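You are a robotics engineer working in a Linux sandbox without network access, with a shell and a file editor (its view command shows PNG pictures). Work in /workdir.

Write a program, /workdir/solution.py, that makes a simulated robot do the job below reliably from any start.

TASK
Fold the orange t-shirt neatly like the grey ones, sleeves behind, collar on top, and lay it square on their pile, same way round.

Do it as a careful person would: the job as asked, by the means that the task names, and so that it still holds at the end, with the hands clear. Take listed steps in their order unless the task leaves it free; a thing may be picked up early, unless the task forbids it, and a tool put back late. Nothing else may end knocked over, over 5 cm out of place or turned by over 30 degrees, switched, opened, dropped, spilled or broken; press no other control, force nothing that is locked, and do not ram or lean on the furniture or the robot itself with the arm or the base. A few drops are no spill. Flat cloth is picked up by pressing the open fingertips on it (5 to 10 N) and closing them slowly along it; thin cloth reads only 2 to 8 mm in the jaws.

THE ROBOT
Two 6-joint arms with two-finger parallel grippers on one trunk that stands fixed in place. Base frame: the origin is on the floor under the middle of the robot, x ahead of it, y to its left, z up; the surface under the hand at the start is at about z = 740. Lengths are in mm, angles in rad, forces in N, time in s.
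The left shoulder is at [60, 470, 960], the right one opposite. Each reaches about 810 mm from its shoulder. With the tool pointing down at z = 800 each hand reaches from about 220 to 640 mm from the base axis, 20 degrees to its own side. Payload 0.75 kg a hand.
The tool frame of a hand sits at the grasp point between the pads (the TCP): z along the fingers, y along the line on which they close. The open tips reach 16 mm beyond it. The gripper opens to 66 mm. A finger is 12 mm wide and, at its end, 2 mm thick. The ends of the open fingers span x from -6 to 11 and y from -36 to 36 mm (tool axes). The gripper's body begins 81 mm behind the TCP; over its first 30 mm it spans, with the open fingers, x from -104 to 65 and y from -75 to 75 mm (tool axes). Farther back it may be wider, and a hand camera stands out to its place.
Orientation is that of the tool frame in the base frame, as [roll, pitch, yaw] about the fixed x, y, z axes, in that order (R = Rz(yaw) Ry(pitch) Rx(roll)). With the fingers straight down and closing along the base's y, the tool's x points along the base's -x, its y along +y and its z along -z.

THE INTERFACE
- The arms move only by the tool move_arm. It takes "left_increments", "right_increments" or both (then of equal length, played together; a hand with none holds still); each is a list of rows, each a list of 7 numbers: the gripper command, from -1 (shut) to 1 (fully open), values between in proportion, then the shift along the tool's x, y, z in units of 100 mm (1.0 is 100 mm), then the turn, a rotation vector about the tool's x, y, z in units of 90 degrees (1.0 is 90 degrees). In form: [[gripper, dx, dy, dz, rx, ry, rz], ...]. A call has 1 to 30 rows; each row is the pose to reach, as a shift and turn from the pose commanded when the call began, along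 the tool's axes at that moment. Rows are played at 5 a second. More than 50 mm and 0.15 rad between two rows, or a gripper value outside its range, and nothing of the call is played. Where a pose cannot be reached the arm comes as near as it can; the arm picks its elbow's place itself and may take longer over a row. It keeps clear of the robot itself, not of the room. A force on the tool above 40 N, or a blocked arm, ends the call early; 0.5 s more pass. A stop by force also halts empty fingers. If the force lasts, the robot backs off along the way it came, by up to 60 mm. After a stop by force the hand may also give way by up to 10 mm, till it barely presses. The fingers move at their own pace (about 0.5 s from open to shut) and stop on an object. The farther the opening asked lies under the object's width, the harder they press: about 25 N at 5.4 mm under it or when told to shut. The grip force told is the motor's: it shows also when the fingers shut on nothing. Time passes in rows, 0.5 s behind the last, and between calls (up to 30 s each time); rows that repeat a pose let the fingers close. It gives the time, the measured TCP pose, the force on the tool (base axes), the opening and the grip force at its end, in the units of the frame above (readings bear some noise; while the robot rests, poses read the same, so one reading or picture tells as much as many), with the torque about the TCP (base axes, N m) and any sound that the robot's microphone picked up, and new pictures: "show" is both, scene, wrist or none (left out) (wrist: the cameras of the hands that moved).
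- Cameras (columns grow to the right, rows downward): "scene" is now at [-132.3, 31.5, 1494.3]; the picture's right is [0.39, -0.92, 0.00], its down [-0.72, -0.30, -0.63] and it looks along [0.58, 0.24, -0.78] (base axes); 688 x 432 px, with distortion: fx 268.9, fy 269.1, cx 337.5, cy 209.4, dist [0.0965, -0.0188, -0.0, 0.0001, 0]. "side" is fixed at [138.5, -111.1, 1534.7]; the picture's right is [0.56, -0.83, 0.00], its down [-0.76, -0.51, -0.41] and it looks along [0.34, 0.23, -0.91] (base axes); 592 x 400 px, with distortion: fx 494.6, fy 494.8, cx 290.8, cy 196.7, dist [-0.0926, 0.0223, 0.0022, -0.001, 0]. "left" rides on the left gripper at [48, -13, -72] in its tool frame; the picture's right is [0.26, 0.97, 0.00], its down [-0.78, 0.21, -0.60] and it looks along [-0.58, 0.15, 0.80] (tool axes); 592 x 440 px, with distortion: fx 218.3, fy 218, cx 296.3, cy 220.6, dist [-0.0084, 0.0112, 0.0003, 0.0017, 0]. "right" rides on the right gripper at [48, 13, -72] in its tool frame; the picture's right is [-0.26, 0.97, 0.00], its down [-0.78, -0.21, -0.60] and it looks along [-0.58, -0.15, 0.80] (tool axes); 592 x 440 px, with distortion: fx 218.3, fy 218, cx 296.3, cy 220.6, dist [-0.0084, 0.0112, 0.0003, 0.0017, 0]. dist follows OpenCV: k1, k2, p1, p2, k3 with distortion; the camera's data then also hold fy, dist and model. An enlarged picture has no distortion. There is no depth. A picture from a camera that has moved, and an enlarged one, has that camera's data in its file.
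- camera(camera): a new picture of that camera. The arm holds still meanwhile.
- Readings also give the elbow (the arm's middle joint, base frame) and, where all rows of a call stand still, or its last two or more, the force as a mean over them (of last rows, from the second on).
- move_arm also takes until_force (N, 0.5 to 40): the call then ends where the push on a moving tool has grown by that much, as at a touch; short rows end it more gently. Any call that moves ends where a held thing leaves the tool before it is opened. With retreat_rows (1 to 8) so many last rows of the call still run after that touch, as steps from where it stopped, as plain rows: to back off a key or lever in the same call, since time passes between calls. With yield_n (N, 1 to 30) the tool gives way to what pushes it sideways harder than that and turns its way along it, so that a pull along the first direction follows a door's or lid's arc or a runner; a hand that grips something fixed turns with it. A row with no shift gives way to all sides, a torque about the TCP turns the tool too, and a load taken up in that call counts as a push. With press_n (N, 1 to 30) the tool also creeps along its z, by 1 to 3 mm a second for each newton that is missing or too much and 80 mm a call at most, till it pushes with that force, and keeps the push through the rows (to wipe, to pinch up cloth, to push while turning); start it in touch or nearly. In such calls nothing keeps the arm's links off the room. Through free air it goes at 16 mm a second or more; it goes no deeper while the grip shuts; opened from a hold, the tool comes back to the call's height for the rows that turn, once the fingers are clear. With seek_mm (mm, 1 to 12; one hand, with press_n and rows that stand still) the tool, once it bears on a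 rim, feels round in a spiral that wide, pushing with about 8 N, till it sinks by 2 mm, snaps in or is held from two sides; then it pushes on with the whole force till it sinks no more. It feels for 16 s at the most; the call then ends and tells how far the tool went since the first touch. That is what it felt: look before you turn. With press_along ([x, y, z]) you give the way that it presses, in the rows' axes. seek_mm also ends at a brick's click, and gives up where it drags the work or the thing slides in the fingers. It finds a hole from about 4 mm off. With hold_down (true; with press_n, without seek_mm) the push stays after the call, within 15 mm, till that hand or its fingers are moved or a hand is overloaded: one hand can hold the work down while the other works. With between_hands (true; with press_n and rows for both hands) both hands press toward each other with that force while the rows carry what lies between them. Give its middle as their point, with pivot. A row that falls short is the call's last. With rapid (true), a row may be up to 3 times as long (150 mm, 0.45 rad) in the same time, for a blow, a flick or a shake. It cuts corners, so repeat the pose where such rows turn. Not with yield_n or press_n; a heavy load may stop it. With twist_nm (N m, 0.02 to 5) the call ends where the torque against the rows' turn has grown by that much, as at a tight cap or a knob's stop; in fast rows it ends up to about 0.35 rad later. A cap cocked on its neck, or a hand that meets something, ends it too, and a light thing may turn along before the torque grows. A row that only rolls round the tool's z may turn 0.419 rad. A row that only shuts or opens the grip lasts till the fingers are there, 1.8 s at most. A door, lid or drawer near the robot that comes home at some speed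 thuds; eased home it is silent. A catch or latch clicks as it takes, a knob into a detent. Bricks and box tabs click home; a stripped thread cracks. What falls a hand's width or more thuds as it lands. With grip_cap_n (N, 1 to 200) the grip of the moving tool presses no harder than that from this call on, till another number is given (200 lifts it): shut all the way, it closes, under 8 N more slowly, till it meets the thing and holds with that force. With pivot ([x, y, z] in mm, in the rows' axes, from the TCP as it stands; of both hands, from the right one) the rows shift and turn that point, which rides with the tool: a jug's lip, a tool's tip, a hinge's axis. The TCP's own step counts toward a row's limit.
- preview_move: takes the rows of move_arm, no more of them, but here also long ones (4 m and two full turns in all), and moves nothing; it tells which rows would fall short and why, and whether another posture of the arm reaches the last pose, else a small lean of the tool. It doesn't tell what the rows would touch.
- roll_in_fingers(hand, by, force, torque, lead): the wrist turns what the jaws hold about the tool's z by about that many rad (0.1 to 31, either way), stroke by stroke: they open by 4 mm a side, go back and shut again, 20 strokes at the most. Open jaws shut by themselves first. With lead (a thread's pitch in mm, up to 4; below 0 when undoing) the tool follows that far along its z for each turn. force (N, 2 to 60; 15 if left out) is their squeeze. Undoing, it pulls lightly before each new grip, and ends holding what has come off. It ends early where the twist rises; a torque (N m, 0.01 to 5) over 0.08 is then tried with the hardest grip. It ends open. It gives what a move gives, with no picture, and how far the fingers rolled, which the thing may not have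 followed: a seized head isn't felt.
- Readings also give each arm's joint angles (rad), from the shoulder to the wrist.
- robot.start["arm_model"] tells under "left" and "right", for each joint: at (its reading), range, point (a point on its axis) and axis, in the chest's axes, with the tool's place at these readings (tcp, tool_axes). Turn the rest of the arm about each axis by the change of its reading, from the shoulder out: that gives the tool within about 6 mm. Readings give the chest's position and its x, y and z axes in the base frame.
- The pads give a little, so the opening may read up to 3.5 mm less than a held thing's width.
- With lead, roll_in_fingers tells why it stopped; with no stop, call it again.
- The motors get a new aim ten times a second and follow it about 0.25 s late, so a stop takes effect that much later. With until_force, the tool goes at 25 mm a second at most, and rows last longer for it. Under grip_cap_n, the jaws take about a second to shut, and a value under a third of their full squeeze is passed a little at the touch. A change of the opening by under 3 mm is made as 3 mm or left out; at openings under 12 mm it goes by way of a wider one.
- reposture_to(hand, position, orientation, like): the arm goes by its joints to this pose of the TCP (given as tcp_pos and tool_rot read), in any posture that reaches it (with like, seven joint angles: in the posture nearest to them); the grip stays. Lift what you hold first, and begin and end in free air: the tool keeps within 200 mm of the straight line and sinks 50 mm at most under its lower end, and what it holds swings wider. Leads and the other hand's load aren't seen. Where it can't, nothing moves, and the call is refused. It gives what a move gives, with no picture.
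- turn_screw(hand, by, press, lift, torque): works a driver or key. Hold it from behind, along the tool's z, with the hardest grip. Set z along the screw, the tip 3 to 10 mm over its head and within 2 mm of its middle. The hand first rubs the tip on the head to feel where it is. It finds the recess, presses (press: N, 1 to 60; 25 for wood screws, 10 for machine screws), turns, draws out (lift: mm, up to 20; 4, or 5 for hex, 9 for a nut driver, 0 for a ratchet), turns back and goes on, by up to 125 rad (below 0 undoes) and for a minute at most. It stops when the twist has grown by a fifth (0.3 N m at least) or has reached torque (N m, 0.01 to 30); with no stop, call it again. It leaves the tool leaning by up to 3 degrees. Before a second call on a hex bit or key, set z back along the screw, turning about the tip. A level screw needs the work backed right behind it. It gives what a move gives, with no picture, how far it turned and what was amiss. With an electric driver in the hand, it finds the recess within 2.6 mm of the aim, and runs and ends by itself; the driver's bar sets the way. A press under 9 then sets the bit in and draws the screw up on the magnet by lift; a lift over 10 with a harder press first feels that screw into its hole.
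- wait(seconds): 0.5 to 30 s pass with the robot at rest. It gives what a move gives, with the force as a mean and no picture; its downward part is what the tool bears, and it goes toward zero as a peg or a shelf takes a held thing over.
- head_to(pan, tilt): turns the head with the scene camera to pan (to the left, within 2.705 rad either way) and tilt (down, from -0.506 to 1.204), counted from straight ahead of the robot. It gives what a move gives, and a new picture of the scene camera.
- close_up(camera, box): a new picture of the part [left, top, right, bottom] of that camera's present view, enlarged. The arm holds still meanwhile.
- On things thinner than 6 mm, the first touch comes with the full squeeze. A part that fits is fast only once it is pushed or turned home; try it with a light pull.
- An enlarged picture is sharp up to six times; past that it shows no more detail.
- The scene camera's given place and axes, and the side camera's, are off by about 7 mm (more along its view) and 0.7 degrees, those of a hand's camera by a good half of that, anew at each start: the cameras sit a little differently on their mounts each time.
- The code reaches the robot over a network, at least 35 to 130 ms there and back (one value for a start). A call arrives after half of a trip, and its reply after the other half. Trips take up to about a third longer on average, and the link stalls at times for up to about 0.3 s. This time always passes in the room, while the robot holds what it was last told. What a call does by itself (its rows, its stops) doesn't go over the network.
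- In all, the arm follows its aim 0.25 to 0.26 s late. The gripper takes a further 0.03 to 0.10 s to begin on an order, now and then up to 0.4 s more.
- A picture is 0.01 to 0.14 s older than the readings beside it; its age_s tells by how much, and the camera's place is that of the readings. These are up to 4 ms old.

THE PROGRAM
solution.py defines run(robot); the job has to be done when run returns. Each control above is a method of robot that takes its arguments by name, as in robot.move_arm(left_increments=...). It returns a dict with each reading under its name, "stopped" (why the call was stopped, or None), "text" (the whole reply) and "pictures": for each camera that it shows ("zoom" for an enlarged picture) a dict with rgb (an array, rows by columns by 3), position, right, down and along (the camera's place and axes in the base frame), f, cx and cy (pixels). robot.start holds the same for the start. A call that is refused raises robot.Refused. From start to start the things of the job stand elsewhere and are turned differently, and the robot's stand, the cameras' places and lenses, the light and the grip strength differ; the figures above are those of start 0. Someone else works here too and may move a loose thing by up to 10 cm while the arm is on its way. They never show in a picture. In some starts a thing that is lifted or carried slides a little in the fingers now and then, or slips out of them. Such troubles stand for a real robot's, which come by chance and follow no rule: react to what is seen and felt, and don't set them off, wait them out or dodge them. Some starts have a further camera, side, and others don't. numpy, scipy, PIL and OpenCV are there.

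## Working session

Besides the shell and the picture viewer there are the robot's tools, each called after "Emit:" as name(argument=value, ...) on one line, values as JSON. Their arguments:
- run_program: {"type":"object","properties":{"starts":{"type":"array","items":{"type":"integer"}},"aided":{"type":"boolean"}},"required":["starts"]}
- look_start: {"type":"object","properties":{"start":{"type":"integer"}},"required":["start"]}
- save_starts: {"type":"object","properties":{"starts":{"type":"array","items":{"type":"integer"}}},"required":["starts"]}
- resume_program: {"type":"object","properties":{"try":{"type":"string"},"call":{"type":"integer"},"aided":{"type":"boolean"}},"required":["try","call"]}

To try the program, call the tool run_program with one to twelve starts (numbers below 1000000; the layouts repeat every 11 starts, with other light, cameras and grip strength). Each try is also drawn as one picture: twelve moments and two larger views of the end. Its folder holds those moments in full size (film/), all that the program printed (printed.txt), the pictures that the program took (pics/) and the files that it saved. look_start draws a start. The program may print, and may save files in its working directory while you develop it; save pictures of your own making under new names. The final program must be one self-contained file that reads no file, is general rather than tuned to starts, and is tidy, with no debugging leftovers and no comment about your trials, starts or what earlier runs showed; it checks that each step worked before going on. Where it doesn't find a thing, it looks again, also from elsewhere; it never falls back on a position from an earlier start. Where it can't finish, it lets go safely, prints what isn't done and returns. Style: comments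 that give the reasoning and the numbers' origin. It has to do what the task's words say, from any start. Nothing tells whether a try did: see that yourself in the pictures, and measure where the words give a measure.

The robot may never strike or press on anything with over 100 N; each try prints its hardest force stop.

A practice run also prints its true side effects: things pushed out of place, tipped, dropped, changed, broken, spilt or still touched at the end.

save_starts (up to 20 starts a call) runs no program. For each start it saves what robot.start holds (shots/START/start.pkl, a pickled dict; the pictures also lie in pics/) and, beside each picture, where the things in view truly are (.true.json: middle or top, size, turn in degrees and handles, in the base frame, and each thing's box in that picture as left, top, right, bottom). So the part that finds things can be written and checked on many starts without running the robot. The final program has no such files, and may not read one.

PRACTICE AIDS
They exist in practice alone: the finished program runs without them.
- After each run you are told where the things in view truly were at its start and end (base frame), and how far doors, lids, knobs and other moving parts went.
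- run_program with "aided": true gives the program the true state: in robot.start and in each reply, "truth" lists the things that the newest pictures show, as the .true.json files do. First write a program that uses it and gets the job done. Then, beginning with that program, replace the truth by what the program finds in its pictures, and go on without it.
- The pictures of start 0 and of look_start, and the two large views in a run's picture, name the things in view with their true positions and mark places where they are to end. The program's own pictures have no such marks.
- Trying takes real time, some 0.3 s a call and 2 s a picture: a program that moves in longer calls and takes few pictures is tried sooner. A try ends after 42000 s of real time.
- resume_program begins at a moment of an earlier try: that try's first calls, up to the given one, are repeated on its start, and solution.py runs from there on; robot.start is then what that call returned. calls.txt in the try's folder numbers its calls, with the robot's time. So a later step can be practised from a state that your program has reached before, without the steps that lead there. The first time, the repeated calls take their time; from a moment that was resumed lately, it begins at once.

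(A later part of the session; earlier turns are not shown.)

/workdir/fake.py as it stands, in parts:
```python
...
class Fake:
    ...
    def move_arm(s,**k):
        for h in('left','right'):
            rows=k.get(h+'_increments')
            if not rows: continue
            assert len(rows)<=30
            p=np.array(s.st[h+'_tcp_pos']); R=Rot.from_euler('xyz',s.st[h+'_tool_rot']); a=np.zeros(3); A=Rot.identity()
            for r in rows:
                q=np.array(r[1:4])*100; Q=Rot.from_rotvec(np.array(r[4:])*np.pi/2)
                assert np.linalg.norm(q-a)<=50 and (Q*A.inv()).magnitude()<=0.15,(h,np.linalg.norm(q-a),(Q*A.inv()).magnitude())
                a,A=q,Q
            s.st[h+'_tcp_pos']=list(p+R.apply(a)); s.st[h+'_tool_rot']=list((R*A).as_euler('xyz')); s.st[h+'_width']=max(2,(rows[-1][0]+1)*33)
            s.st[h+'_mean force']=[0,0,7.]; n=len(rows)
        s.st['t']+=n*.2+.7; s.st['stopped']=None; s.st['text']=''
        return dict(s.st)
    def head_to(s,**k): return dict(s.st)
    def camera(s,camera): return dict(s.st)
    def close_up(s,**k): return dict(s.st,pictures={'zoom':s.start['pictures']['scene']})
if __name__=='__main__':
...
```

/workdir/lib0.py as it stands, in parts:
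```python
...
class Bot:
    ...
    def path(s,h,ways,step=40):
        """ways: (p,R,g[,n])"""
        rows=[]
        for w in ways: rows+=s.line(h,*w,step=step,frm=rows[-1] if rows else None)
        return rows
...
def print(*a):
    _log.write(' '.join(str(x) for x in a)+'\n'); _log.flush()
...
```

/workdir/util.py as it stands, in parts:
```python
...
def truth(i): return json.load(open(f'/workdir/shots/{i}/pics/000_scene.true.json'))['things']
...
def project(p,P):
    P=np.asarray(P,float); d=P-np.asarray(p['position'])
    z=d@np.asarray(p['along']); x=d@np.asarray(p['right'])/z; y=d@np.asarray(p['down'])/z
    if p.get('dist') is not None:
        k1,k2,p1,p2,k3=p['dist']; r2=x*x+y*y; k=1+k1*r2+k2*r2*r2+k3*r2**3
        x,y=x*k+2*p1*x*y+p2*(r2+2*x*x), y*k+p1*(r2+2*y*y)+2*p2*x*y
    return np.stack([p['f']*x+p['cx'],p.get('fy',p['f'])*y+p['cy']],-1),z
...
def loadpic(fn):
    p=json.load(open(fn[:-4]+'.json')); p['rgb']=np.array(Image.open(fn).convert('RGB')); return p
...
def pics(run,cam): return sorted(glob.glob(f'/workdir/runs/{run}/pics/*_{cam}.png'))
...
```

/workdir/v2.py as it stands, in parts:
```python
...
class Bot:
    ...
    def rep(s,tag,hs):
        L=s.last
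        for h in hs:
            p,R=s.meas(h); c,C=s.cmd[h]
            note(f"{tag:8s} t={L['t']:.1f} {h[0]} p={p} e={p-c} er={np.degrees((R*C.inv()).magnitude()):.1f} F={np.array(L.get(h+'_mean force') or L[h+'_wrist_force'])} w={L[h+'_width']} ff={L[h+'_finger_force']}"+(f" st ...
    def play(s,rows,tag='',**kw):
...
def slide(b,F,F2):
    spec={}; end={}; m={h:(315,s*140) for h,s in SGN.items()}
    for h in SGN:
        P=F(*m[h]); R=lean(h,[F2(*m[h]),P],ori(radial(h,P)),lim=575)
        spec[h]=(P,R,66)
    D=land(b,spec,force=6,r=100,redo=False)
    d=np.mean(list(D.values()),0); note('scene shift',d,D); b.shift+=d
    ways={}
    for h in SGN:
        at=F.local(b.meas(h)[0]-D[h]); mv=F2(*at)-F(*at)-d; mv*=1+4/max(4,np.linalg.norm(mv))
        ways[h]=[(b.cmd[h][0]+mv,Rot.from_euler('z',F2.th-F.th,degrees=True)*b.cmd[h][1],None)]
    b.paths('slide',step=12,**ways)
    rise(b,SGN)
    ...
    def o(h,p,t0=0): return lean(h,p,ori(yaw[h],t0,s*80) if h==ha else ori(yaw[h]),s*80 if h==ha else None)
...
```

View /workdir/tmp/a.png

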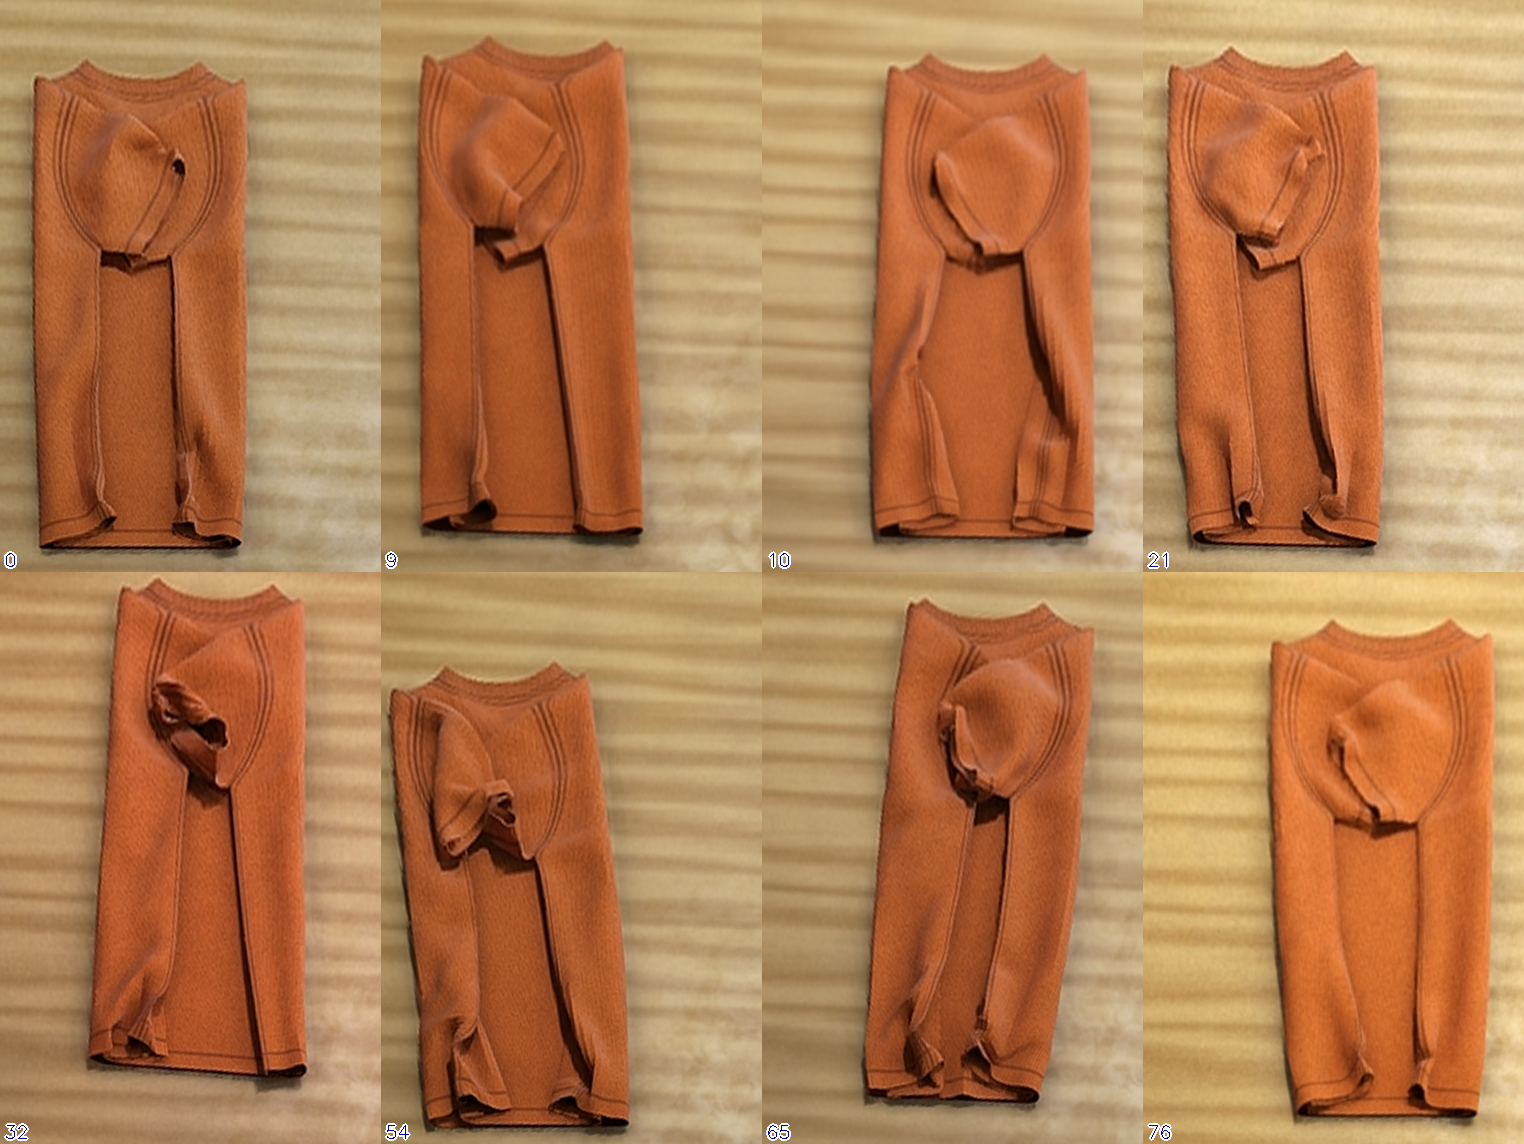

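```bash
cd /workdir; cat > v3.py <<'EOF'
from collections import namedtuple

import cv2
import numpy as np
from scipy.spatial import cKDTree
from scipy.spatial.transform import Rotation as Rot

np.set_printoptions(precision=1, suppress=True, linewidth=200)  #DBG
_log = open('log.txt', 'w')  #DBG
V = {}  #DBG
def note(*a):  #DBG
    _log.write(' '.join(str(x) for x in a) + '\n'); _log.flush()  #DBG

SIDE = {'left': 1, 'right': -1}
SHOULDER = {'left': np.array([60., 470, 960]), 'right': np.array([60., -470, 960])}
TABLE = 741.
TIP = np.array([2.5, 0, 16.])
DOWN = Rot.from_euler('xyz', [np.pi, 0, np.pi])
PILE_LENGTH, PILE_WIDTH, PILE_HEIGHT = 229., 189., 42.
HALF_PATTERN = [(0, 166.5), (259, 166.5), (245, 203), (337, 260), (346, 253), (409, 138),
                (438, 66), (451, 54), (438, 30), (433, 0)]
LENGTH = 451.


class GiveUp(Exception):
    pass


def unit(heading):
    return np.array([np.cos(np.radians(heading)), np.sin(np.radians(heading)), 0.])


def up(z):
    return np.array([0., 0., z])


def flat(v):
    return np.array([v[0], v[1], 0.])


class Frame:
    def __init__(self, origin, heading):
        self.origin, self.heading = np.array([origin[0], origin[1], TABLE]), heading
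        self.u, self.v = unit(heading), unit(heading + 90)

    def __call__(self, u, v, z=0.):
        return self.origin + self.u * u + self.v * v + up(z)

    def local(self, points):
        d = np.asarray(points)[..., :2] - self.origin[:2]
        return np.stack([d @ self.u[:2], d @ self.v[:2]], -1)

    def __repr__(s): return f'F({s.origin[0]:.0f},{s.origin[1]:.0f},{s.heading:.1f})'  #DBG


def spin(degrees):
    return Rot.from_euler('z', degrees, degrees=True)


def tilted(turn, degrees, toward):
    return Rot.from_rotvec(unit(toward - 90) * np.radians(degrees)) * turn


def pointing(yaw, tilt=0., toward=0.):
    return tilted(spin(yaw) * DOWN, tilt, toward)


def blend(a, b, share):
    return Rot.from_rotvec((b * a.inv()).as_rotvec() * np.clip(share, 0, 1)) * a


def bearing(hand, point):
    d = np.asarray(point)[:2] - SHOULDER[hand][:2]
    return np.degrees(np.arctan2(d[1], d[0]))


def in_reach(hand, points, turn, toward=None, limit=592):
    points = np.atleast_2d(points)
    toward = bearing(hand, points[-1]) if toward is None else toward
    for degrees in range(62):
        leaning = tilted(turn, degrees, toward)
        if np.linalg.norm(points - leaning.apply([0, 0, 216.]) - SHOULDER[hand], axis=1).max() <= limit:
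            break
    if degrees > 50: note('STEEP', hand, degrees, points[-1])  #DBG
    return leaning


def lowest(turn, opening):
    return max(-turn.apply([x, y, 0])[2] for x in (-8.5, 8.5) for y in (-opening / 2, opening / 2))


# ---------------------------------------------------------------- seeing
AREA = (60, 900, -520, 740)


def project(pic, points):
    d = np.asarray(points, float) - np.asarray(pic['position'])
    depth = np.maximum(d @ np.asarray(pic['along']), 1e-3)
    x, y = (np.clip(d @ np.asarray(pic[axis]) / depth, -2, 2) for axis in ('right', 'down'))
    if pic.get('dist') is not None:
        k1, k2, p1, p2, k3 = pic['dist']
        r2 = x * x + y * y
        k = 1 + k1 * r2 + k2 * r2 ** 2 + k3 * r2 ** 3
        x, y = (x * k + 2 * p1 * x * y + p2 * (r2 + 2 * x * x),
                y * k + p1 * (r2 + 2 * y * y) + 2 * p2 * x * y)
    return np.stack([pic['f'] * x + pic['cx'], pic.get('fy', pic['f']) * y + pic['cy']], -1)


def top_view(pic, height, area=AREA):
    x, y = np.meshgrid(np.arange(*area[:2]), np.arange(*area[2:]), indexing='ij')
    at = project(pic, np.stack([x, y, np.full(x.shape, TABLE + height)], -1)).astype(np.float32)
    view = cv2.remap(np.asarray(pic['rgb'], np.float32), at[..., 0], at[..., 1], cv2.INTER_LINEAR)
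    return cv2.GaussianBlur(view, (0, 0), 1.0)


def square(n):
    return np.ones((n, n), np.uint8)


def is_orange(view):
    red, green = view[..., 0], view[..., 1]
    return cv2.morphologyEx(((red - green > 0.31 * red) & (red > 35)).astype(np.uint8), cv2.MORPH_OPEN, square(3))


def is_grey(view):
    warmth = (view[..., 0] - view[..., 2]) / np.maximum(view[..., 0], 10)
    table = warmth[340:740, 300:700]
    return warmth < 0.55 * np.percentile(table[table > 0.2], 20) if (table > 0.2).any() else warmth < 0.2


def pattern_points():
    corners = np.array(HALF_PATTERN + [(u, -v) for u, v in HALF_PATTERN[-2::-1]], float)
    points, normals = [], []
    for a, b in zip(corners, np.roll(corners, -1, 0)):
        length = np.linalg.norm(b - a)
        n = int(length)
        points.append(a + (b - a) * (np.arange(n)[:, None] + 0.5) / n)
        normals.append(np.tile([(b - a)[1] / length, -(b - a)[0] / length], (n, 1)))
    return np.vstack(points), np.vstack(normals)


PATTERN, NORMALS = pattern_points()
PATTERN_TREE = cKDTree(PATTERN)


def fit_pattern(outline, frame, side=0, with_scale=False):
    scale = 1.
    for step in range(50):
        at = frame.local(outline) / scale
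        at = at[at[:, 1] * side > -60]
        gap, nearest = PATTERN_TREE.query(at)
        n = NORMALS[nearest]
        weight = 1 / (1 + (gap / max(3, 40 * 0.85 ** step)) ** 2)
        columns = [n[:, 0], n[:, 1], at[:, 0] * n[:, 1] - at[:, 1] * n[:, 0]]
        if with_scale and step > 15:
            columns.append((at * n).sum(1))
        change = np.linalg.lstsq(np.stack(columns, 1) * weight[:, None],
                                 ((at - PATTERN[nearest]) * n).sum(1) * weight, rcond=None)[0]
        frame = Frame(frame(*change[:2]), frame.heading + np.degrees(change[2]))
        scale *= 1 + change[3:].sum()
    return frame, scale, (gap < 6).mean()


Box = namedtuple('Box', 'frame length width')


def fit_box(outline, heading):
    angle = cv2.minAreaRect(outline.astype(np.float32))[2]
    frame = Frame(outline.mean(0), heading + (angle - heading + 45) % 90 - 45)
    for _ in range(3):
        at = frame.local(outline)
        at -= (at.min(0) + at.max(0)) / 2
        inner = at[abs(at[:, 0]) < 0.75 * at[:, 0].max()]
        slope = np.mean([np.polyfit(*inner[inner[:, 1] * s > 0].T, 1)[0] for s in (1, -1)])
        frame = Frame(frame.origin, frame.heading + np.degrees(slope))
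    at = frame.local(outline)
    low, high = np.percentile(at, [1.5, 98.5], axis=0)
    middle = (low + high) / 2
    inner = at[abs(at[:, 0] - middle[0]) < 0.4 * (high - low)[0], 1]
    right, left = np.median(inner[inner < middle[1]]), np.median(inner[inner > middle[1]])
    return Box(Frame(frame(middle[0], (left + right) / 2), frame.heading), (high - low)[0], left - right)


def fit_pile(pic):
    grey = is_grey(top_view(pic, 20)).astype(np.float32) * 2 - 1
    length, width, rim = int(PILE_LENGTH), int(PILE_WIDTH), 30
    template = np.full((length + rim, width + rim), -3., np.float32)
    template[:length, rim:] = 1
    score = cv2.matchTemplate(grey, template, cv2.TM_CCORR) / np.abs(template).sum()
    i, j = np.unravel_index(np.argmax(score), score.shape)
    far, right = i + length, j + rim
    if score[i, j] < 0.72 or far + 35 > grey.shape[0] or right < 35:
        return None
    ys, xs = np.arange(right + 25, right + 165), np.arange(far - 170, far - 45)
    far_edge = far - 55 + is_grey(top_view(pic, 36))[far - 55:far + 35, ys].sum(0)
    right_edge = right + 40 - is_grey(top_view(pic, 6))[xs, right - 35:right + 40].sum(1)
    corner = np.array(AREA[::2])
    frame = Frame(corner + [far_edge.mean(), ys.mean()], -np.degrees(np.polyfit(ys, far_edge, 1)[0]))
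    across = frame.local(corner + [xs.mean(), right_edge.mean()])[1]
    return Frame(frame(13 - PILE_LENGTH / 2, across + 79), frame.heading)


class Eyes:
    def __init__(self, robot):
        self.robot = robot
        self.shift = np.zeros(3)
        self.whole = robot.head_to(pan=0.2, tilt=0.95)['pictures']['scene']

    def picture(self):
        at = project(self.whole, [(x, y, TABLE) for x in (170, 800) for y in (-380, 620)])
        low = np.maximum(at.min(0), 0)
        high = np.minimum(at.max(0), self.whole['rgb'].shape[1::-1])
        r = self.robot.close_up(camera='scene', box=[int(a) for a in (*low, *high)])
        for t in r.get('truth', []): note('TRUTH', t['name'][:11], {k: v for k, v in t.items() if k in ('centre', 'corners', 'top_z', 'yaw', 'neck')})  #DBG
        return r['pictures']['zoom']

    def corrected(self, pic):
        return dict(pic, position=np.array(pic['position']) + self.shift)

    def find(self, pic, height):
        self.raw, self.height = pic, height
        self.pic = self.corrected(pic)
        self.view = top_view(self.pic, height)
        orange = is_orange(self.view)
        contours = cv2.findContours(orange, cv2.RETR_EXTERNAL, cv2.CHAIN_APPROX_NONE)[0]
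        if not contours:
            raise GiveUp('the orange shirt is not to be seen')
        contour = max(contours, key=cv2.contourArea)
        self.mask = cv2.drawContours(np.zeros_like(orange), [contour], -1, 1, -1)
        self.outline = contour[:, 0, ::-1] + np.array(AREA[::2], float)
        return self.outline

    def has_moved(self):
        view = top_view(self.corrected(self.picture()), self.height)
        was_bare = ~is_grey(self.view) & (is_orange(self.view) == 0)
        bare = ~is_grey(view) & (is_orange(view) == 0) & (view[..., 0] > 0.5 * np.median(self.view[was_bare][:, 0]))
        was_covered = cv2.erode((~was_bare & (self.view[..., 0] > 30)).astype(np.uint8), square(13)) > 0
        was_bare = cv2.erode(was_bare.astype(np.uint8), square(13)) > 0
        changed = (bare & was_covered) | ((is_orange(view) > 0) & was_bare)
        n = cv2.morphologyEx(changed.astype(np.uint8), cv2.MORPH_OPEN, square(5)).sum()
        note('   changed', n)  #DBG
        return n > 600

    def offset(self, hand, point, height, guess, radius):
        pic = self.robot.camera(camera=hand)['pictures'][hand]
        search = radius // 2
        x, y = np.round(point[:2] + guess[:2]).astype(int)
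        view = top_view(pic, height, (x - radius, x + radius, y - radius, y + radius))
        red, green, blue = view.transpose(2, 0, 1)
        hue = (green - blue) / np.maximum(red - blue, 8)
        usable = (red > 0.42 * np.percentile(red, 92)) & (red - blue > 0.15 * red)
        usable = cv2.erode(usable.astype(np.uint8), square(3)) > 0
        if usable.sum() < 1500:
            return guess
        low, high = np.percentile(hue[usable], [6, 94])
        if high - low < 0.15:
            return guess
        seen = np.where(hue < low + 0.45 * min(high - low, 0.36), 1, -1).astype(np.float32) * usable
        i, j = np.round(point[:2]).astype(int) - AREA[::2]
        n = radius + search
        expected = np.pad(self.mask, n)[i:i + 2 * n, j:j + 2 * n].astype(np.float32) * 2 - 1
        score = cv2.matchTemplate(expected, seen, cv2.TM_CCORR)
        steps = np.arange(-search, search + 1)
        a, b = np.unravel_index(np.argmax(score - 6 * np.hypot(steps[:, None], steps)), score.shape)
        d = np.array([x - i - AREA[0] - steps[a], y - j - AREA[2] - steps[b], 0.])
        note('   offset', hand, d, round(0.5 + 0.5 * score[a, b] / usable.sum(), 3), usable.sum())  #DBG
        return d if score[a, b] > 0.7 * usable.sum() else guess


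# ---------------------------------------------------------------- moving
Way = namedtuple('Way', 'point turn opening rows', defaults=(None, None, None, 1))
PARKED = {'left': Way(np.array([330., 540, 1000]), DOWN, 66), 'right': Way(np.array([330., -440, 1000]), DOWN, 66)}


class Arms:
    def __init__(self, robot):
        self.robot, self.last = robot, robot.start
        self.aim = {hand: Way(*self.measured(hand), 66) for hand in SIDE}

    def measured(self, hand):
        turn = Rot.from_euler('xyz', self.last[hand + '_tool_rot'])
        return np.array(self.last[hand + '_tcp_pos'], float) + turn.apply(TIP), turn

    def push(self, hand):
        return (self.last.get(hand + '_mean force') or self.last[hand + '_wrist_force'])[2]

    def holds(self, hand):
        return self.last[hand + '_width'] > 0.4

    def move(self, ways, step=45, tag=''):
        rows = {hand: [self.aim[hand]] for hand in ways}
        for stage in zip(*ways.values()):
            legs, count = {}, max(way.rows for way in stage)
            for hand, way in zip(ways, stage):
                a = rows[hand][-1]
                b = Way(*(old if new is None else new for old, new in zip(a, way)))
                b = b._replace(turn=in_reach(hand, b.point, b.turn, limit=597))
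                legs[hand] = a, b
                travel = np.linalg.norm(b.point - a.point)
                count = max(count, int(np.ceil(travel / step)), int(np.ceil((b.turn * a.turn.inv()).magnitude() / 0.14)))
            for hand, (a, b) in legs.items():
                rows[hand] += [Way(a.point + (b.point - a.point) * share, blend(a.turn, b.turn, share),
                                   a.opening + (b.opening - a.opening) * share)
                               for share in np.arange(1, count + 1) / count]
        for first in range(1, len(rows[hand]), 30):
            ok = self.play({hand: rows[hand][first:first + 30] for hand in rows}, tag)
            if not ok:
                return False
        return True

    def play(self, rows, tag=''):
        increments = {}
        for hand, poses in rows.items():
            start = self.aim[hand]
            back, tcp = start.turn.inv(), start.point - start.turn.apply(TIP)
            increments[hand + '_increments'] = [
                [float(np.clip(pose.opening / 33 - 1, -1, 1)),
                 *(back.apply(pose.point - pose.turn.apply(TIP) - tcp) / 100).tolist(),
                 *((back * pose.turn).as_rotvec() / (np.pi / 2)).tolist()] for pose in poses]
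            self.aim[hand] = poses[-1]
        self.last = self.robot.move_arm(**increments)
        L = self.last  #DBG
        for h in rows: p, R = self.measured(h); note(f"{tag:8s} t={L['t']:.1f} {h[0]} p={p} e={p-self.aim[h].point} tilt={np.degrees(np.arccos(-R.apply([0,0,1])[2])):.0f} F={np.array(L.get(h+'_mean force') or L[h+'_wrist_force'])} w={L[h+'_width']} ff={L[h+'_finger_force']}")  #DBG
        cut_short = bool(self.last['stopped']) or any(
            np.linalg.norm(self.measured(hand)[0] - self.aim[hand].point) > 40 for hand in rows)
        if cut_short:
            note('CUT', L['stopped'], [l for l in L['text'].split('\n') if not l.startswith(('left_', 'right_', 'chest'))][:6])  #DBG
            for hand in rows:
                self.aim[hand] = Way(*self.measured(hand), self.aim[hand].opening)
        return not cut_short

    def at(self, hand):
        return self.aim[hand].point

    def rise(self, hands):
        self.move({hand: [Way(self.at(hand) + up(35), rows=2),
                          Way(self.at(hand) + up(100) - 40 * unit(bearing(hand, self.at(hand))))] for hand in hands}, tag='rise')

    def park(self):
        away = {hand: [way] for hand, way in PARKED.items() if np.linalg.norm(self.at(hand) - way.point) > 30}
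        if away:
            self.move(away, tag='park')

    def trim(self, hands, force, rounds=4):
        for _ in range(rounds):
            deeper = {hand: np.clip((force - self.push(hand)) / 1.4, -4, 5)
                      for hand in hands if abs(force - self.push(hand)) > 2.5}
            if not deeper:
                return
            self.move({hand: [Way(self.at(hand) - up(d)), Way(rows=2)] for hand, d in deeper.items()}, tag='trim')

    def press(self, points, force):
        self.move({hand: [Way(point + up(7)), Way(point, rows=2), Way(rows=2)] for hand, point in points.items()}, tag='press')
        self.trim(points, force)

    def release(self, sweeps, opening=22, lift=1):
        ways = {}
        for hand, sweep in sweeps.items():
            point, back = self.at(hand) + up(lift), self.aim[hand].turn.apply([0, 0, -1.])
            ways[hand] = [Way(point, None, opening, 2), Way(point + sweep, rows=2),
                          Way(point + sweep + up(35) + 20 * back, rows=2), Way(point + sweep + up(90) + 70 * back)]
        self.move(ways, tag='release')


# ---------------------------------------------------------------- the job
Spot = namedtuple('Spot', 'point turn opening')
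Grip = namedtuple('Grip', 'edge out turn depth')


class Job:
    def __init__(self, robot):
        self.arms, self.eyes = Arms(robot), Eyes(robot)

    def look(self, height=3):
        self.arms.park()
        return self.eyes.find(self.eyes.picture(), height)

    def debug(self, cams=()):  #DBG
        self.eyes.picture()  #DBG
        for c in cams:  #DBG
            try: self.eyes.robot.camera(camera=c)  #DBG
            except self.eyes.robot.Refused: pass  #DBG

    def land(self, spots, force, thick=0, base=0, radius=60, exact=True, check=True):
        arms, eyes = self.arms, self.eyes
        drop = {hand: lowest(spot.turn, spot.opening) for hand, spot in spots.items()}
        top = base + thick
        arms.move({hand: [Way(spot.point + up(top + 80), spot.turn, spot.opening),
                          Way(spot.point + up(top + 18 + drop[hand]), rows=3)] for hand, spot in spots.items()}, tag='above')
        if check and eyes.has_moved():
            arms.rise(spots)
            return None
        offsets = {hand: np.zeros(3) for hand in spots}
        level = {}
        for hand, spot in spots.items():
            if radius:
                offsets[hand] = eyes.offset(hand, spot.point, base + 2 + thick / 3, offsets[hand], radius)
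            lag = arms.at(hand) - arms.measured(hand)[0]
            level[hand] = arms.at(hand) + 0.6 * lag + offsets[hand] * exact - up(4)
        arms.move({hand: [Way(point)] for hand, point in level.items()}, tag='level')
        arms.press({hand: point - up(18 + 0.7 * thick) for hand, point in level.items()}, force)

        def miss(hand):
            tips = arms.measured(hand)[0]
            offsets[hand] = eyes.offset(hand, spots[hand].point, tips[2] - TABLE - drop[hand] + 3, offsets[hand], radius)
            note('   miss', hand, flat(spots[hand].point + offsets[hand] - tips))  #DBG
            return flat(spots[hand].point + offsets[hand] - tips)

        misses = {hand: miss(hand) for hand in spots if radius}
        again = {hand: arms.at(hand) + m for hand, m in misses.items() if exact and np.linalg.norm(m) > 7}
        if again:
            arms.move({hand: [Way(arms.at(hand) + up(45 + thick), rows=2), Way(), Way(point + up(45 + thick)), Way(point + up(20))]
                       for hand, point in again.items()}, tag='hop')
            arms.press(again, force)
            for hand in again:
                miss(hand)
        return offsets

    def pinch(self, grips, thick=0):
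        arms, held = self.arms, {}
        for attempt in range(3):
            todo = {hand: grip._replace(depth=grip.depth + 6 * attempt) for hand, grip in grips.items() if hand not in held}
            spots = {}
            for hand, grip in todo.items():
                opening = min(66, grip.depth + 14 + thick / 2)
                spots[hand] = Spot(grip.edge + grip.out * (opening / 2 - grip.depth), grip.turn, opening)
            offsets = self.land(spots, V['fP'], thick, check=attempt == 0)
            if offsets is None:
                return None
            ways, found = {}, {}
            for hand, grip in todo.items():
                inner = arms.measured(hand)[0] - grip.out * spots[hand].opening / 2 - offsets[hand]
                found[hand] = flat(inner) + up(TABLE), offsets[hand]
                point, shift = arms.at(hand), -grip.out * (spots[hand].opening / 2 + V['sh'])
                ways[hand] = [Way(point + 0.8 * shift, None, 13, 4), Way(point + shift, None, 0), Way(point + shift + up(3), rows=3),
                              Way(point + shift + up(26 + thick / 2), rows=3), Way()]
            arms.move(ways, tag='pinch')
            held.update({hand: found[hand] for hand in todo if arms.holds(hand)})
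            empty = [hand for hand in todo if hand not in held]
            if not empty:
                return held
            note('MISSED', empty)  #DBG
            arms.release({hand: np.zeros(3) for hand in empty}, lift=10)
        if held:
            arms.release({hand: grips[hand].out * 12 for hand in held})
        return None

    def find_shirt(self):
        outline = self.look()
        guess = Frame((outline[:, 0].max() - LENGTH, (outline[:, 1].min() + outline[:, 1].max()) / 2), 0)
        shirt, scale, fit = fit_pattern(outline, guess, with_scale=True)
        eyes = self.eyes
        eyes.shift = eyes.shift + (np.array(eyes.pic['position']) - shirt(230 * scale, 0)) * (1 / scale - 1)
        shirt, _, fit = fit_pattern(eyes.find(eyes.raw, 3), shirt)
        note('shirt', shirt, scale, fit)  #DBG
        return shirt

    def slide(self, shirt, goal):
        arms = self.arms
        spots = {}
        for hand, side in SIDE.items():
            start, end = shirt(V['uS'], side * V['vS']), goal(V['uS'], side * V['vS'])
            spots[hand] = Spot(start, in_reach(hand, [end, start], pointing(bearing(hand, start)), limit=580), 50)
        offsets = self.land(spots, 6, radius=100, exact=False)
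        if offsets is None:
            return False
        common = np.mean(list(offsets.values()), 0)
        self.eyes.shift = self.eyes.shift + common
        note('scene shift', common, offsets)  #DBG
        ways = {}
        for hand in SIDE:
            at = shirt.local(arms.measured(hand)[0] - offsets[hand])
            travel = goal(*at) - shirt(*at) - common
            travel *= 1 + 4 / max(4, np.linalg.norm(travel))
            ways[hand] = [Way(arms.at(hand) + travel, spin(goal.heading - shirt.heading) * arms.aim[hand].turn)]
        arms.move(ways, step=12, tag='slide')
        arms.rise(SIDE)
        return True

    def corner(self, near, out):
        outline = self.eyes.outline
        close = outline[np.linalg.norm(outline - near[:2], axis=1) < 45]
        if not len(close):
            return near
        return near + out * (np.max((close - near[:2]) @ out[:2]) + 2)

    def fold_side(self, shirt, goal, side):
        arms = self.arms
        cuff, hem = ('left', 'right')[::side]
        corners = {hem: (0, side * 166.5), cuff: (342, side * 257)}
        yaw = {hem: side * 50, cuff: -side * 19}
        grips = {}
        for hand in SIDE:
            heading = shirt.heading + yaw[hand]
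            out = unit(heading + side * 90)
            edge = self.corner(shirt(*corners[hand]), out)
            note('   corner', hand, edge - shirt(*corners[hand]))  #DBG
            turn = tilted(pointing(heading), V['tP'], heading - side * 90)
            grips[hand] = Grip(edge, out, in_reach(hand, [edge, edge - 45 * out], turn, heading, 582), V['dA'] if hand == hem else V['dB'])
        held = self.pinch(grips)
        if held is None:
            return False
        drag, arc = {}, {}
        for hand, (point, offset) in held.items():
            u, v = shirt.local(point)
            is_hem = hand == hem
            v_end = 2 * V['E'] + 6 - side * v - (6 if is_hem else 0)
            z_end, sweep = (V['zA'], V['swA']) if is_hem else (V['zB'], V['swB'])
            toward = side * 80 if is_hem else None
            start = goal(u, v, 18) + offset
            first = in_reach(hand, start, pointing(yaw[hand]), toward)
            last = in_reach(hand, goal(u, side * (v_end - sweep), z_end) + offset,
                            pointing(yaw[hand], V['tA'] * is_hem, side * 80), toward)
            drag[hand], arc[hand] = [Way(start, first)], []
            radius = (side * v - v_end) / 2
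            for k in range(1, 13):
                angle = np.pi * k / 12
                point = goal(u, v - side * radius * (1 - np.cos(angle)), 18 + (z_end - 18) * k / 12 + 0.8 * radius * np.sin(angle))
                arc[hand].append(Way(point + offset, blend(first, last, k / 10)))
        arms.move(drag, step=18, tag='drag')
        arms.move(arc, step=35, tag='arc')
        arms.release({hem: unit(-side * 90) * V['swA'], cuff: unit(-side * 90) * V['swB']})
        return True

    def turn_strip(self, strip, goal):
        arms = self.arms
        arm = {'right': V['aC'], 'left': -V['aH']}
        angle = (goal.heading - strip.frame.heading) % 360 - 360

        def pose(hand, share, spread=0):
            late = np.clip(2.5 * share - 1.5, 0, 1)
            middle = strip.frame.origin + (goal.origin - strip.frame.origin) * [share, late, 0]
            point = Frame(middle, strip.frame.heading + angle * share)(arm[hand] + np.sign(arm[hand]) * spread, 0)
            heading = bearing(hand, middle)
            turn = pointing(bearing(hand, strip.frame.origin) + angle * (share - 0.5), 15, heading)
            return point, in_reach(hand, point - up(8), turn, limit=586)

        spots = {hand: Spot(*pose(hand, 0), 0) for hand in SIDE}
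        if self.land(spots, V['fR'], thick=12, radius=0) is None:
            return False
        for first in range(0, 24, 4):
            ways = {}
            for hand in SIDE:
                point, turn = pose(hand, first / 24, V['spR'] * min(1, first / 4))
                keep = arms.at(hand) - point - up(lowest(turn, 0))
                poses = [pose(hand, k / 24, V['spR'] * min(1, k / 4)) for k in range(first + 1, first + 5)]
                ways[hand] = [Way(p + keep + up(lowest(t, 0)), t) for p, t in poses] + [Way(rows=2)]
            arms.move(ways, step=22, tag='turn')
            if first < 20:
                arms.trim(SIDE, V['fR'], rounds=2)
            if first == 8: self.debug()  #DBG
        arms.rise(SIDE)
        return True

    def fold_over(self, strip, goal):
        arms = self.arms
        at = strip.frame.local(self.eyes.outline)
        grips, across = {}, {}
        for hand, side in SIDE.items():
            across[hand] = side * max(60, strip.width / 2 - V['inS'])
            end = at[abs(at[:, 1] - across[hand]) < 7, 0].min() if V['own'] else 14 - strip.length / 2
            edge = strip.frame(end, across[hand])
            note('   shoulder', hand, end + strip.length / 2)  #DBG
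            yaw = strip.frame.heading - side * 90
            turn = tilted(pointing(yaw, 22, yaw), V['tS'], strip.frame.heading)
            grips[hand] = Grip(edge, -strip.frame.u, in_reach(hand, edge, turn, yaw, 582), V['dS'])
        held = self.pinch(grips, thick=8)
        if held is None:
            return False
        grasp = np.mean([strip.frame.local(point)[0] for point, _ in held.values()]) + strip.length / 2
        free = LENGTH - grasp
        hem, end = V['hem'], PILE_LENGTH - grasp + V['ovF']
        back = goal.local([V['xb'], goal.origin[1]])[0]
        height = lift_for(hem - back, free)
        note('   grasp', grasp, 'back', back, 'height', height)  #DBG
        lift, lay = {}, {}
        for hand, (point, offset) in held.items():
            side = SIDE[hand]
            u0, v0 = goal.local(point)
            v = strip.frame.local(point)[1] + side * V['spS']
            yaw = goal.heading - side * 90
            level = pointing(yaw, 22, yaw)
            lift[hand] = [Way(goal(u0 - 10, v0, 60) + offset), Way(goal((u0 + back) / 2, (v0 + v) / 2, 0.6 * height) + offset, level),
                          Way(goal(back, v, height) + offset), Way(rows=2)]
            top = free - hem + 5
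            lay[hand] = [Way(goal(-15, v, top) + offset)]
            for share in np.linspace(0.2, 1, 5):
                z = V['zF'] + (top - V['zF']) * (1 - share) + V['bulge'] * np.sin(np.pi * share)
                lay[hand].append(Way(goal(-15 + (end + 15) * share, v, z) + offset, tilted(level, V['tF'] * share, goal.heading + 180)))
        arms.move(lift, step=25, tag='lift')
        self.debug(['left', 'side'])  #DBG
        arms.move(lay, step=25, tag='lay')
        self.debug(['left', 'side'])  #DBG
        arms.release({hand: goal.u * V['swF'] for hand in SIDE}, opening=V['opF'])
        return True

    def shove(self, packet, goal, base=0):
        arms = self.arms
        start, end = packet.frame.origin, goal.origin
        angle = goal.heading - packet.frame.heading
        turn = in_reach('left', [end, start], pointing(packet.frame.heading + V['ySh']), limit=585)
        if self.land({'left': Spot(start, turn, 66)}, V['fT'], thick=22, base=base, radius=0) is None:
            return False
        travel = (end - start) * (1 + 4 / max(4, np.linalg.norm(end - start)))
        arms.move({'left': [Way(arms.at('left') + travel, spin(angle) * arms.aim['left'].turn, rows=3)]}, step=12, tag='shove')
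        arms.rise(['left'])
        return True

    def draw_onto(self, packet, pile):
        arms = self.arms
        frame = packet.frame
        turn = pointing(frame.heading, V['tX'], frame.heading - 90)
        held = self.pinch({'left': Grip(frame(V['uX'], packet.width / 2), frame.v, turn, V['dX'])}, thick=18)
        if held is None:
            return False
        point, offset = held['left']
        u, v = frame.local(point)
        note('   pinched at', u, packet.width / 2 - v)  #DBG
        start, end = point + offset, pile(u, v + V['ovX']) + offset
        edge = pile(u, -PILE_WIDTH / 2) + offset
        high = PILE_HEIGHT + V['hX']
        turn = pointing(pile.heading, V['tE'], pile.heading - 90)
        arms.move({'left': [Way(start + 15 * pile.v + up(high * 0.7), turn), Way(edge - 40 * pile.v + up(high)), Way(edge + 30 * pile.v + up(high))]}, step=20, tag='X1')
        self.debug(['side'])  #DBG
        arms.move({'left': [Way(edge + 90 * pile.v + up(PILE_HEIGHT + V['hX2'])), Way(end + up(PILE_HEIGHT + V['zX'])), Way()]}, step=15, tag='X2')
        self.debug(['side'])  #DBG
        arms.release({'left': pile.v * V['swX']}, opening=V['opX'])
        return True


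def lift_for(reach, free, friction=0.5):
    for height in range(100, 340, 2):
        lying = 100.
        for _ in range(20):
            sag = friction * lying
            lying = max(10., (lying + free - np.sqrt(height ** 2 + 2 * sag * height)) / 2)
        if sag * np.arccosh(1 + height / sag) + lying <= reach:
            break
    return height


DEF = dict(E=88, dA=37, dB=36, zA=18, zB=22, swA=12, swB=22, tA=30, tP=0, fP=8, sh=3, uS=362, vS=128,
           aC=130, aH=130, fR=10, spR=3,
           inS=22, own=0, tS=0, dS=38, hem=204, ovF=6, xb=250, spS=2, zF=28, bulge=10, tF=20, swF=20, opF=26, direct=1,
           fT=6, ySh=0, tX=10, uX=0, dX=38, ovX=8, hX=60, hX2=30, zX=16, tE=20, swX=15, opX=32)
VARS = {284.1: dict(), 291.2: dict(direct=0, tF=0, aC=165, aH=165, hX=75, tP=4),
        292.5: dict(tF=35, bulge=30, fR=7, tE=40, tA=10), 276.4: dict(direct=0, tF=35, swF=30, aC=165, tE=0, tP=4, sh=-2),
        293.1: dict(tF=0, swF=30, bulge=0, hX=45, hX2=20, tA=45), 282.5: dict(direct=0, inS=14, dS=32, tS=6, fR=14, dX=45, hX2=50, fP=10),
        258.0: dict(inS=14, tS=6, aC=165, aH=150, dX=30, tE=40, hX=75, tP=4, tA=45), 311.3: dict(direct=0, bulge=30, zF=40, spR=8, tE=-15),
        345.6: dict(spS=6, dS=44, swF=10, hX2=55, tP=4, tA=10), 273.0: dict(direct=0, zF=20, opF=40, opX=50, swB=30, fP=10),
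        277.0: dict(tF=35, opF=40, swF=5, aC=165, swX=28, sh=-2), 268.9: dict(direct=0, tF=0, opF=16, swF=28, opX=20, swX=25, tP=4)}


def run(robot):
    V.update(DEF); V.update(VARS.get(robot.start['pictures']['scene']['f'], {})); note(VARS.get(robot.start['pictures']['scene']['f']))
    job = Job(robot)
    for _ in range(3):
        shirt = job.find_shirt()
        goal = Frame((280, min(shirt.origin[1], 45)), 0)
        if job.slide(shirt, goal): break
    shirt = goal
    for side in (1, -1):
        for _ in range(3):
            shirt, _, fit = fit_pattern(job.look(), shirt, side=min(side, 0)); note('shirt', shirt, fit)
            goal = Frame((280, side * max(45, side * shirt.origin[1] + 10)), 0)
            if job.fold_side(shirt, goal, side):
                shirt = goal
                break
        else: return
    for _ in range(3):
        strip = fit_box(job.look(6), 0); pile = fit_pile(job.eyes.pic); note('strip', strip, 'pile', pile)
        y = min(130, pile.origin[1] - PILE_WIDTH - 95)
        if job.turn_strip(strip, Frame((492, y), 180)): break
    for _ in range(3):
        strip = fit_box(job.look(6), 0); pile = fit_pile(job.eyes.pic); note('strip', strip, 'pile', pile)
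        beside = pile(-PILE_LENGTH / 2, y - pile.origin[1])
        goal = Frame(beside if V['direct'] else (295, y), pile.heading); note('fold goal', goal)
        if job.fold_over(strip, goal): break
    else: return
    for _ in range(3):
        packet = fit_box(job.look(12), 0); pile = fit_pile(job.eyes.pic); note('packet', packet, 'pile', pile)
        u, v = pile.local(packet.frame.origin)
        if abs(u) < 20 and -v < PILE_WIDTH + 130 and abs(packet.frame.heading - pile.heading) < 8: break
        job.shove(packet, Frame(pile(0, -PILE_WIDTH - 85), pile.heading))
    for _ in range(2):
        if job.draw_onto(packet, pile): break
        packet = fit_box(job.look(12), 0); pile = fit_pile(job.eyes.pic); note('packet', packet, 'pile', pile)
    else: return
    packet = fit_box(job.look(PILE_HEIGHT + 12), 0); note('placed', packet, pile.local(packet.frame.origin))
    job.debug(['side'])
    if np.linalg.norm(pile.local(packet.frame.origin)) > 8 or abs(packet.frame.heading - pile.heading) > 4:
        job.shove(packet, pile, base=PILE_HEIGHT)
        packet = fit_box(job.look(PILE_HEIGHT + 12), 0); note('placed', packet, pile.local(packet.frame.origin))
EOF
cat > fake3.py <<'EOF'
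"""dry run of the motion code: ideal arms, canned vision"""
import sys,os,importlib,numpy as np
os.chdir('/workdir/tmp'); sys.path.insert(0,'/workdir')
from fake import Fake
from util import truth,loadpic,pics
M=importlib.import_module(sys.argv[1])
zoom=loadpic(pics('008_start10','zoom')[0])
Fake.close_up=lambda s,**k: dict(s.st,pictures={'zoom':zoom},truth=[])
for i in map(int,sys.argv[2].split(',')):
    T=truth(i); pile=M.Frame(T[1]['centre'],T[1]['yaw']+90); y=min(130,pile.origin[1]-284); F=M.Frame; B=M.Box
    boxes=iter([B(F((503,-45),1),448,180),B(F((490,y),-3),448,180),B(F((410,y),2),230,190),B(F(pile(3,-270),2),230,190),B(F(pile(13,10),6),230,190),B(F(pile(3,0),2),230,190)]+[B(F(pile(3,0),2),230,190)]*5)
    M.fit_box=lambda *a:next(boxes); M.fit_pile=lambda p:pile
    M.Eyes.offset=lambda s,h,p,z,g,r:g; M.Eyes.has_moved=lambda s:False; M.Job.corner=lambda s,n,o:n
    hem=np.mean(T[0]['own_corners'][:2],0)
    n=[0]
    def fp(C,f,side=0,with_scale=False):
        n[0]+=1
        return (F(hem,3) if n[0]<=2 else f),1,1
    M.fit_pattern=fp
    out=[]; M.note=lambda *a:out.append(' '.join(map(str,a)))
    r=Fake(i); M.run(r); print(i,round(r.st['t']),[o for o in out if 'STEEP' in o or 'CUT' in o or 'grasp' in o])
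    if len(sys.argv)>3: print('\n'.join(o[:100] for o in out))
EOF
time python3 fake3.py v3 10,21,32,9,2,1; python3 fake3.py v3 9 v | grep -v "press\|level\|trim" | cut -c1-75
```

```text
10 166 ['   grasp 52.00000000000017 back 24.522342226794848 height 292']
21 167 ['   grasp 52.00000000000006 back -44.99314628203761 height 232']
32 149 ['   grasp 52.00000000000023 back 24.522342226794848 height 292']
9 163 ['   grasp 58.00000000000006 back -19.75032430179639 height 248']
2 168 ['   grasp 52.000000000000114 back -7.476650020429597 height 266']
1 185 ['   grasp 52.0 back -44.93832906395582 height 232']
9 163 ['   grasp 58.00000000000006 back -19.75032430179639 height 248']
{'spS': 6, 'dS': 44, 'swF': 10, 'hX2': 55, 'tP': 4, 'tA': 10}
park     t=2.5 l p=[ 330.  540. 1000.] e=[0. 0. 0.] tilt=0 F=[0. 0. 7.] w=6
park     t=2.5 r p=[ 330. -440. 1000.] e=[0. 0. 0.] tilt=0 F=[0. 0. 7.] w=6
shirt F(255,70,3.0) 1 1
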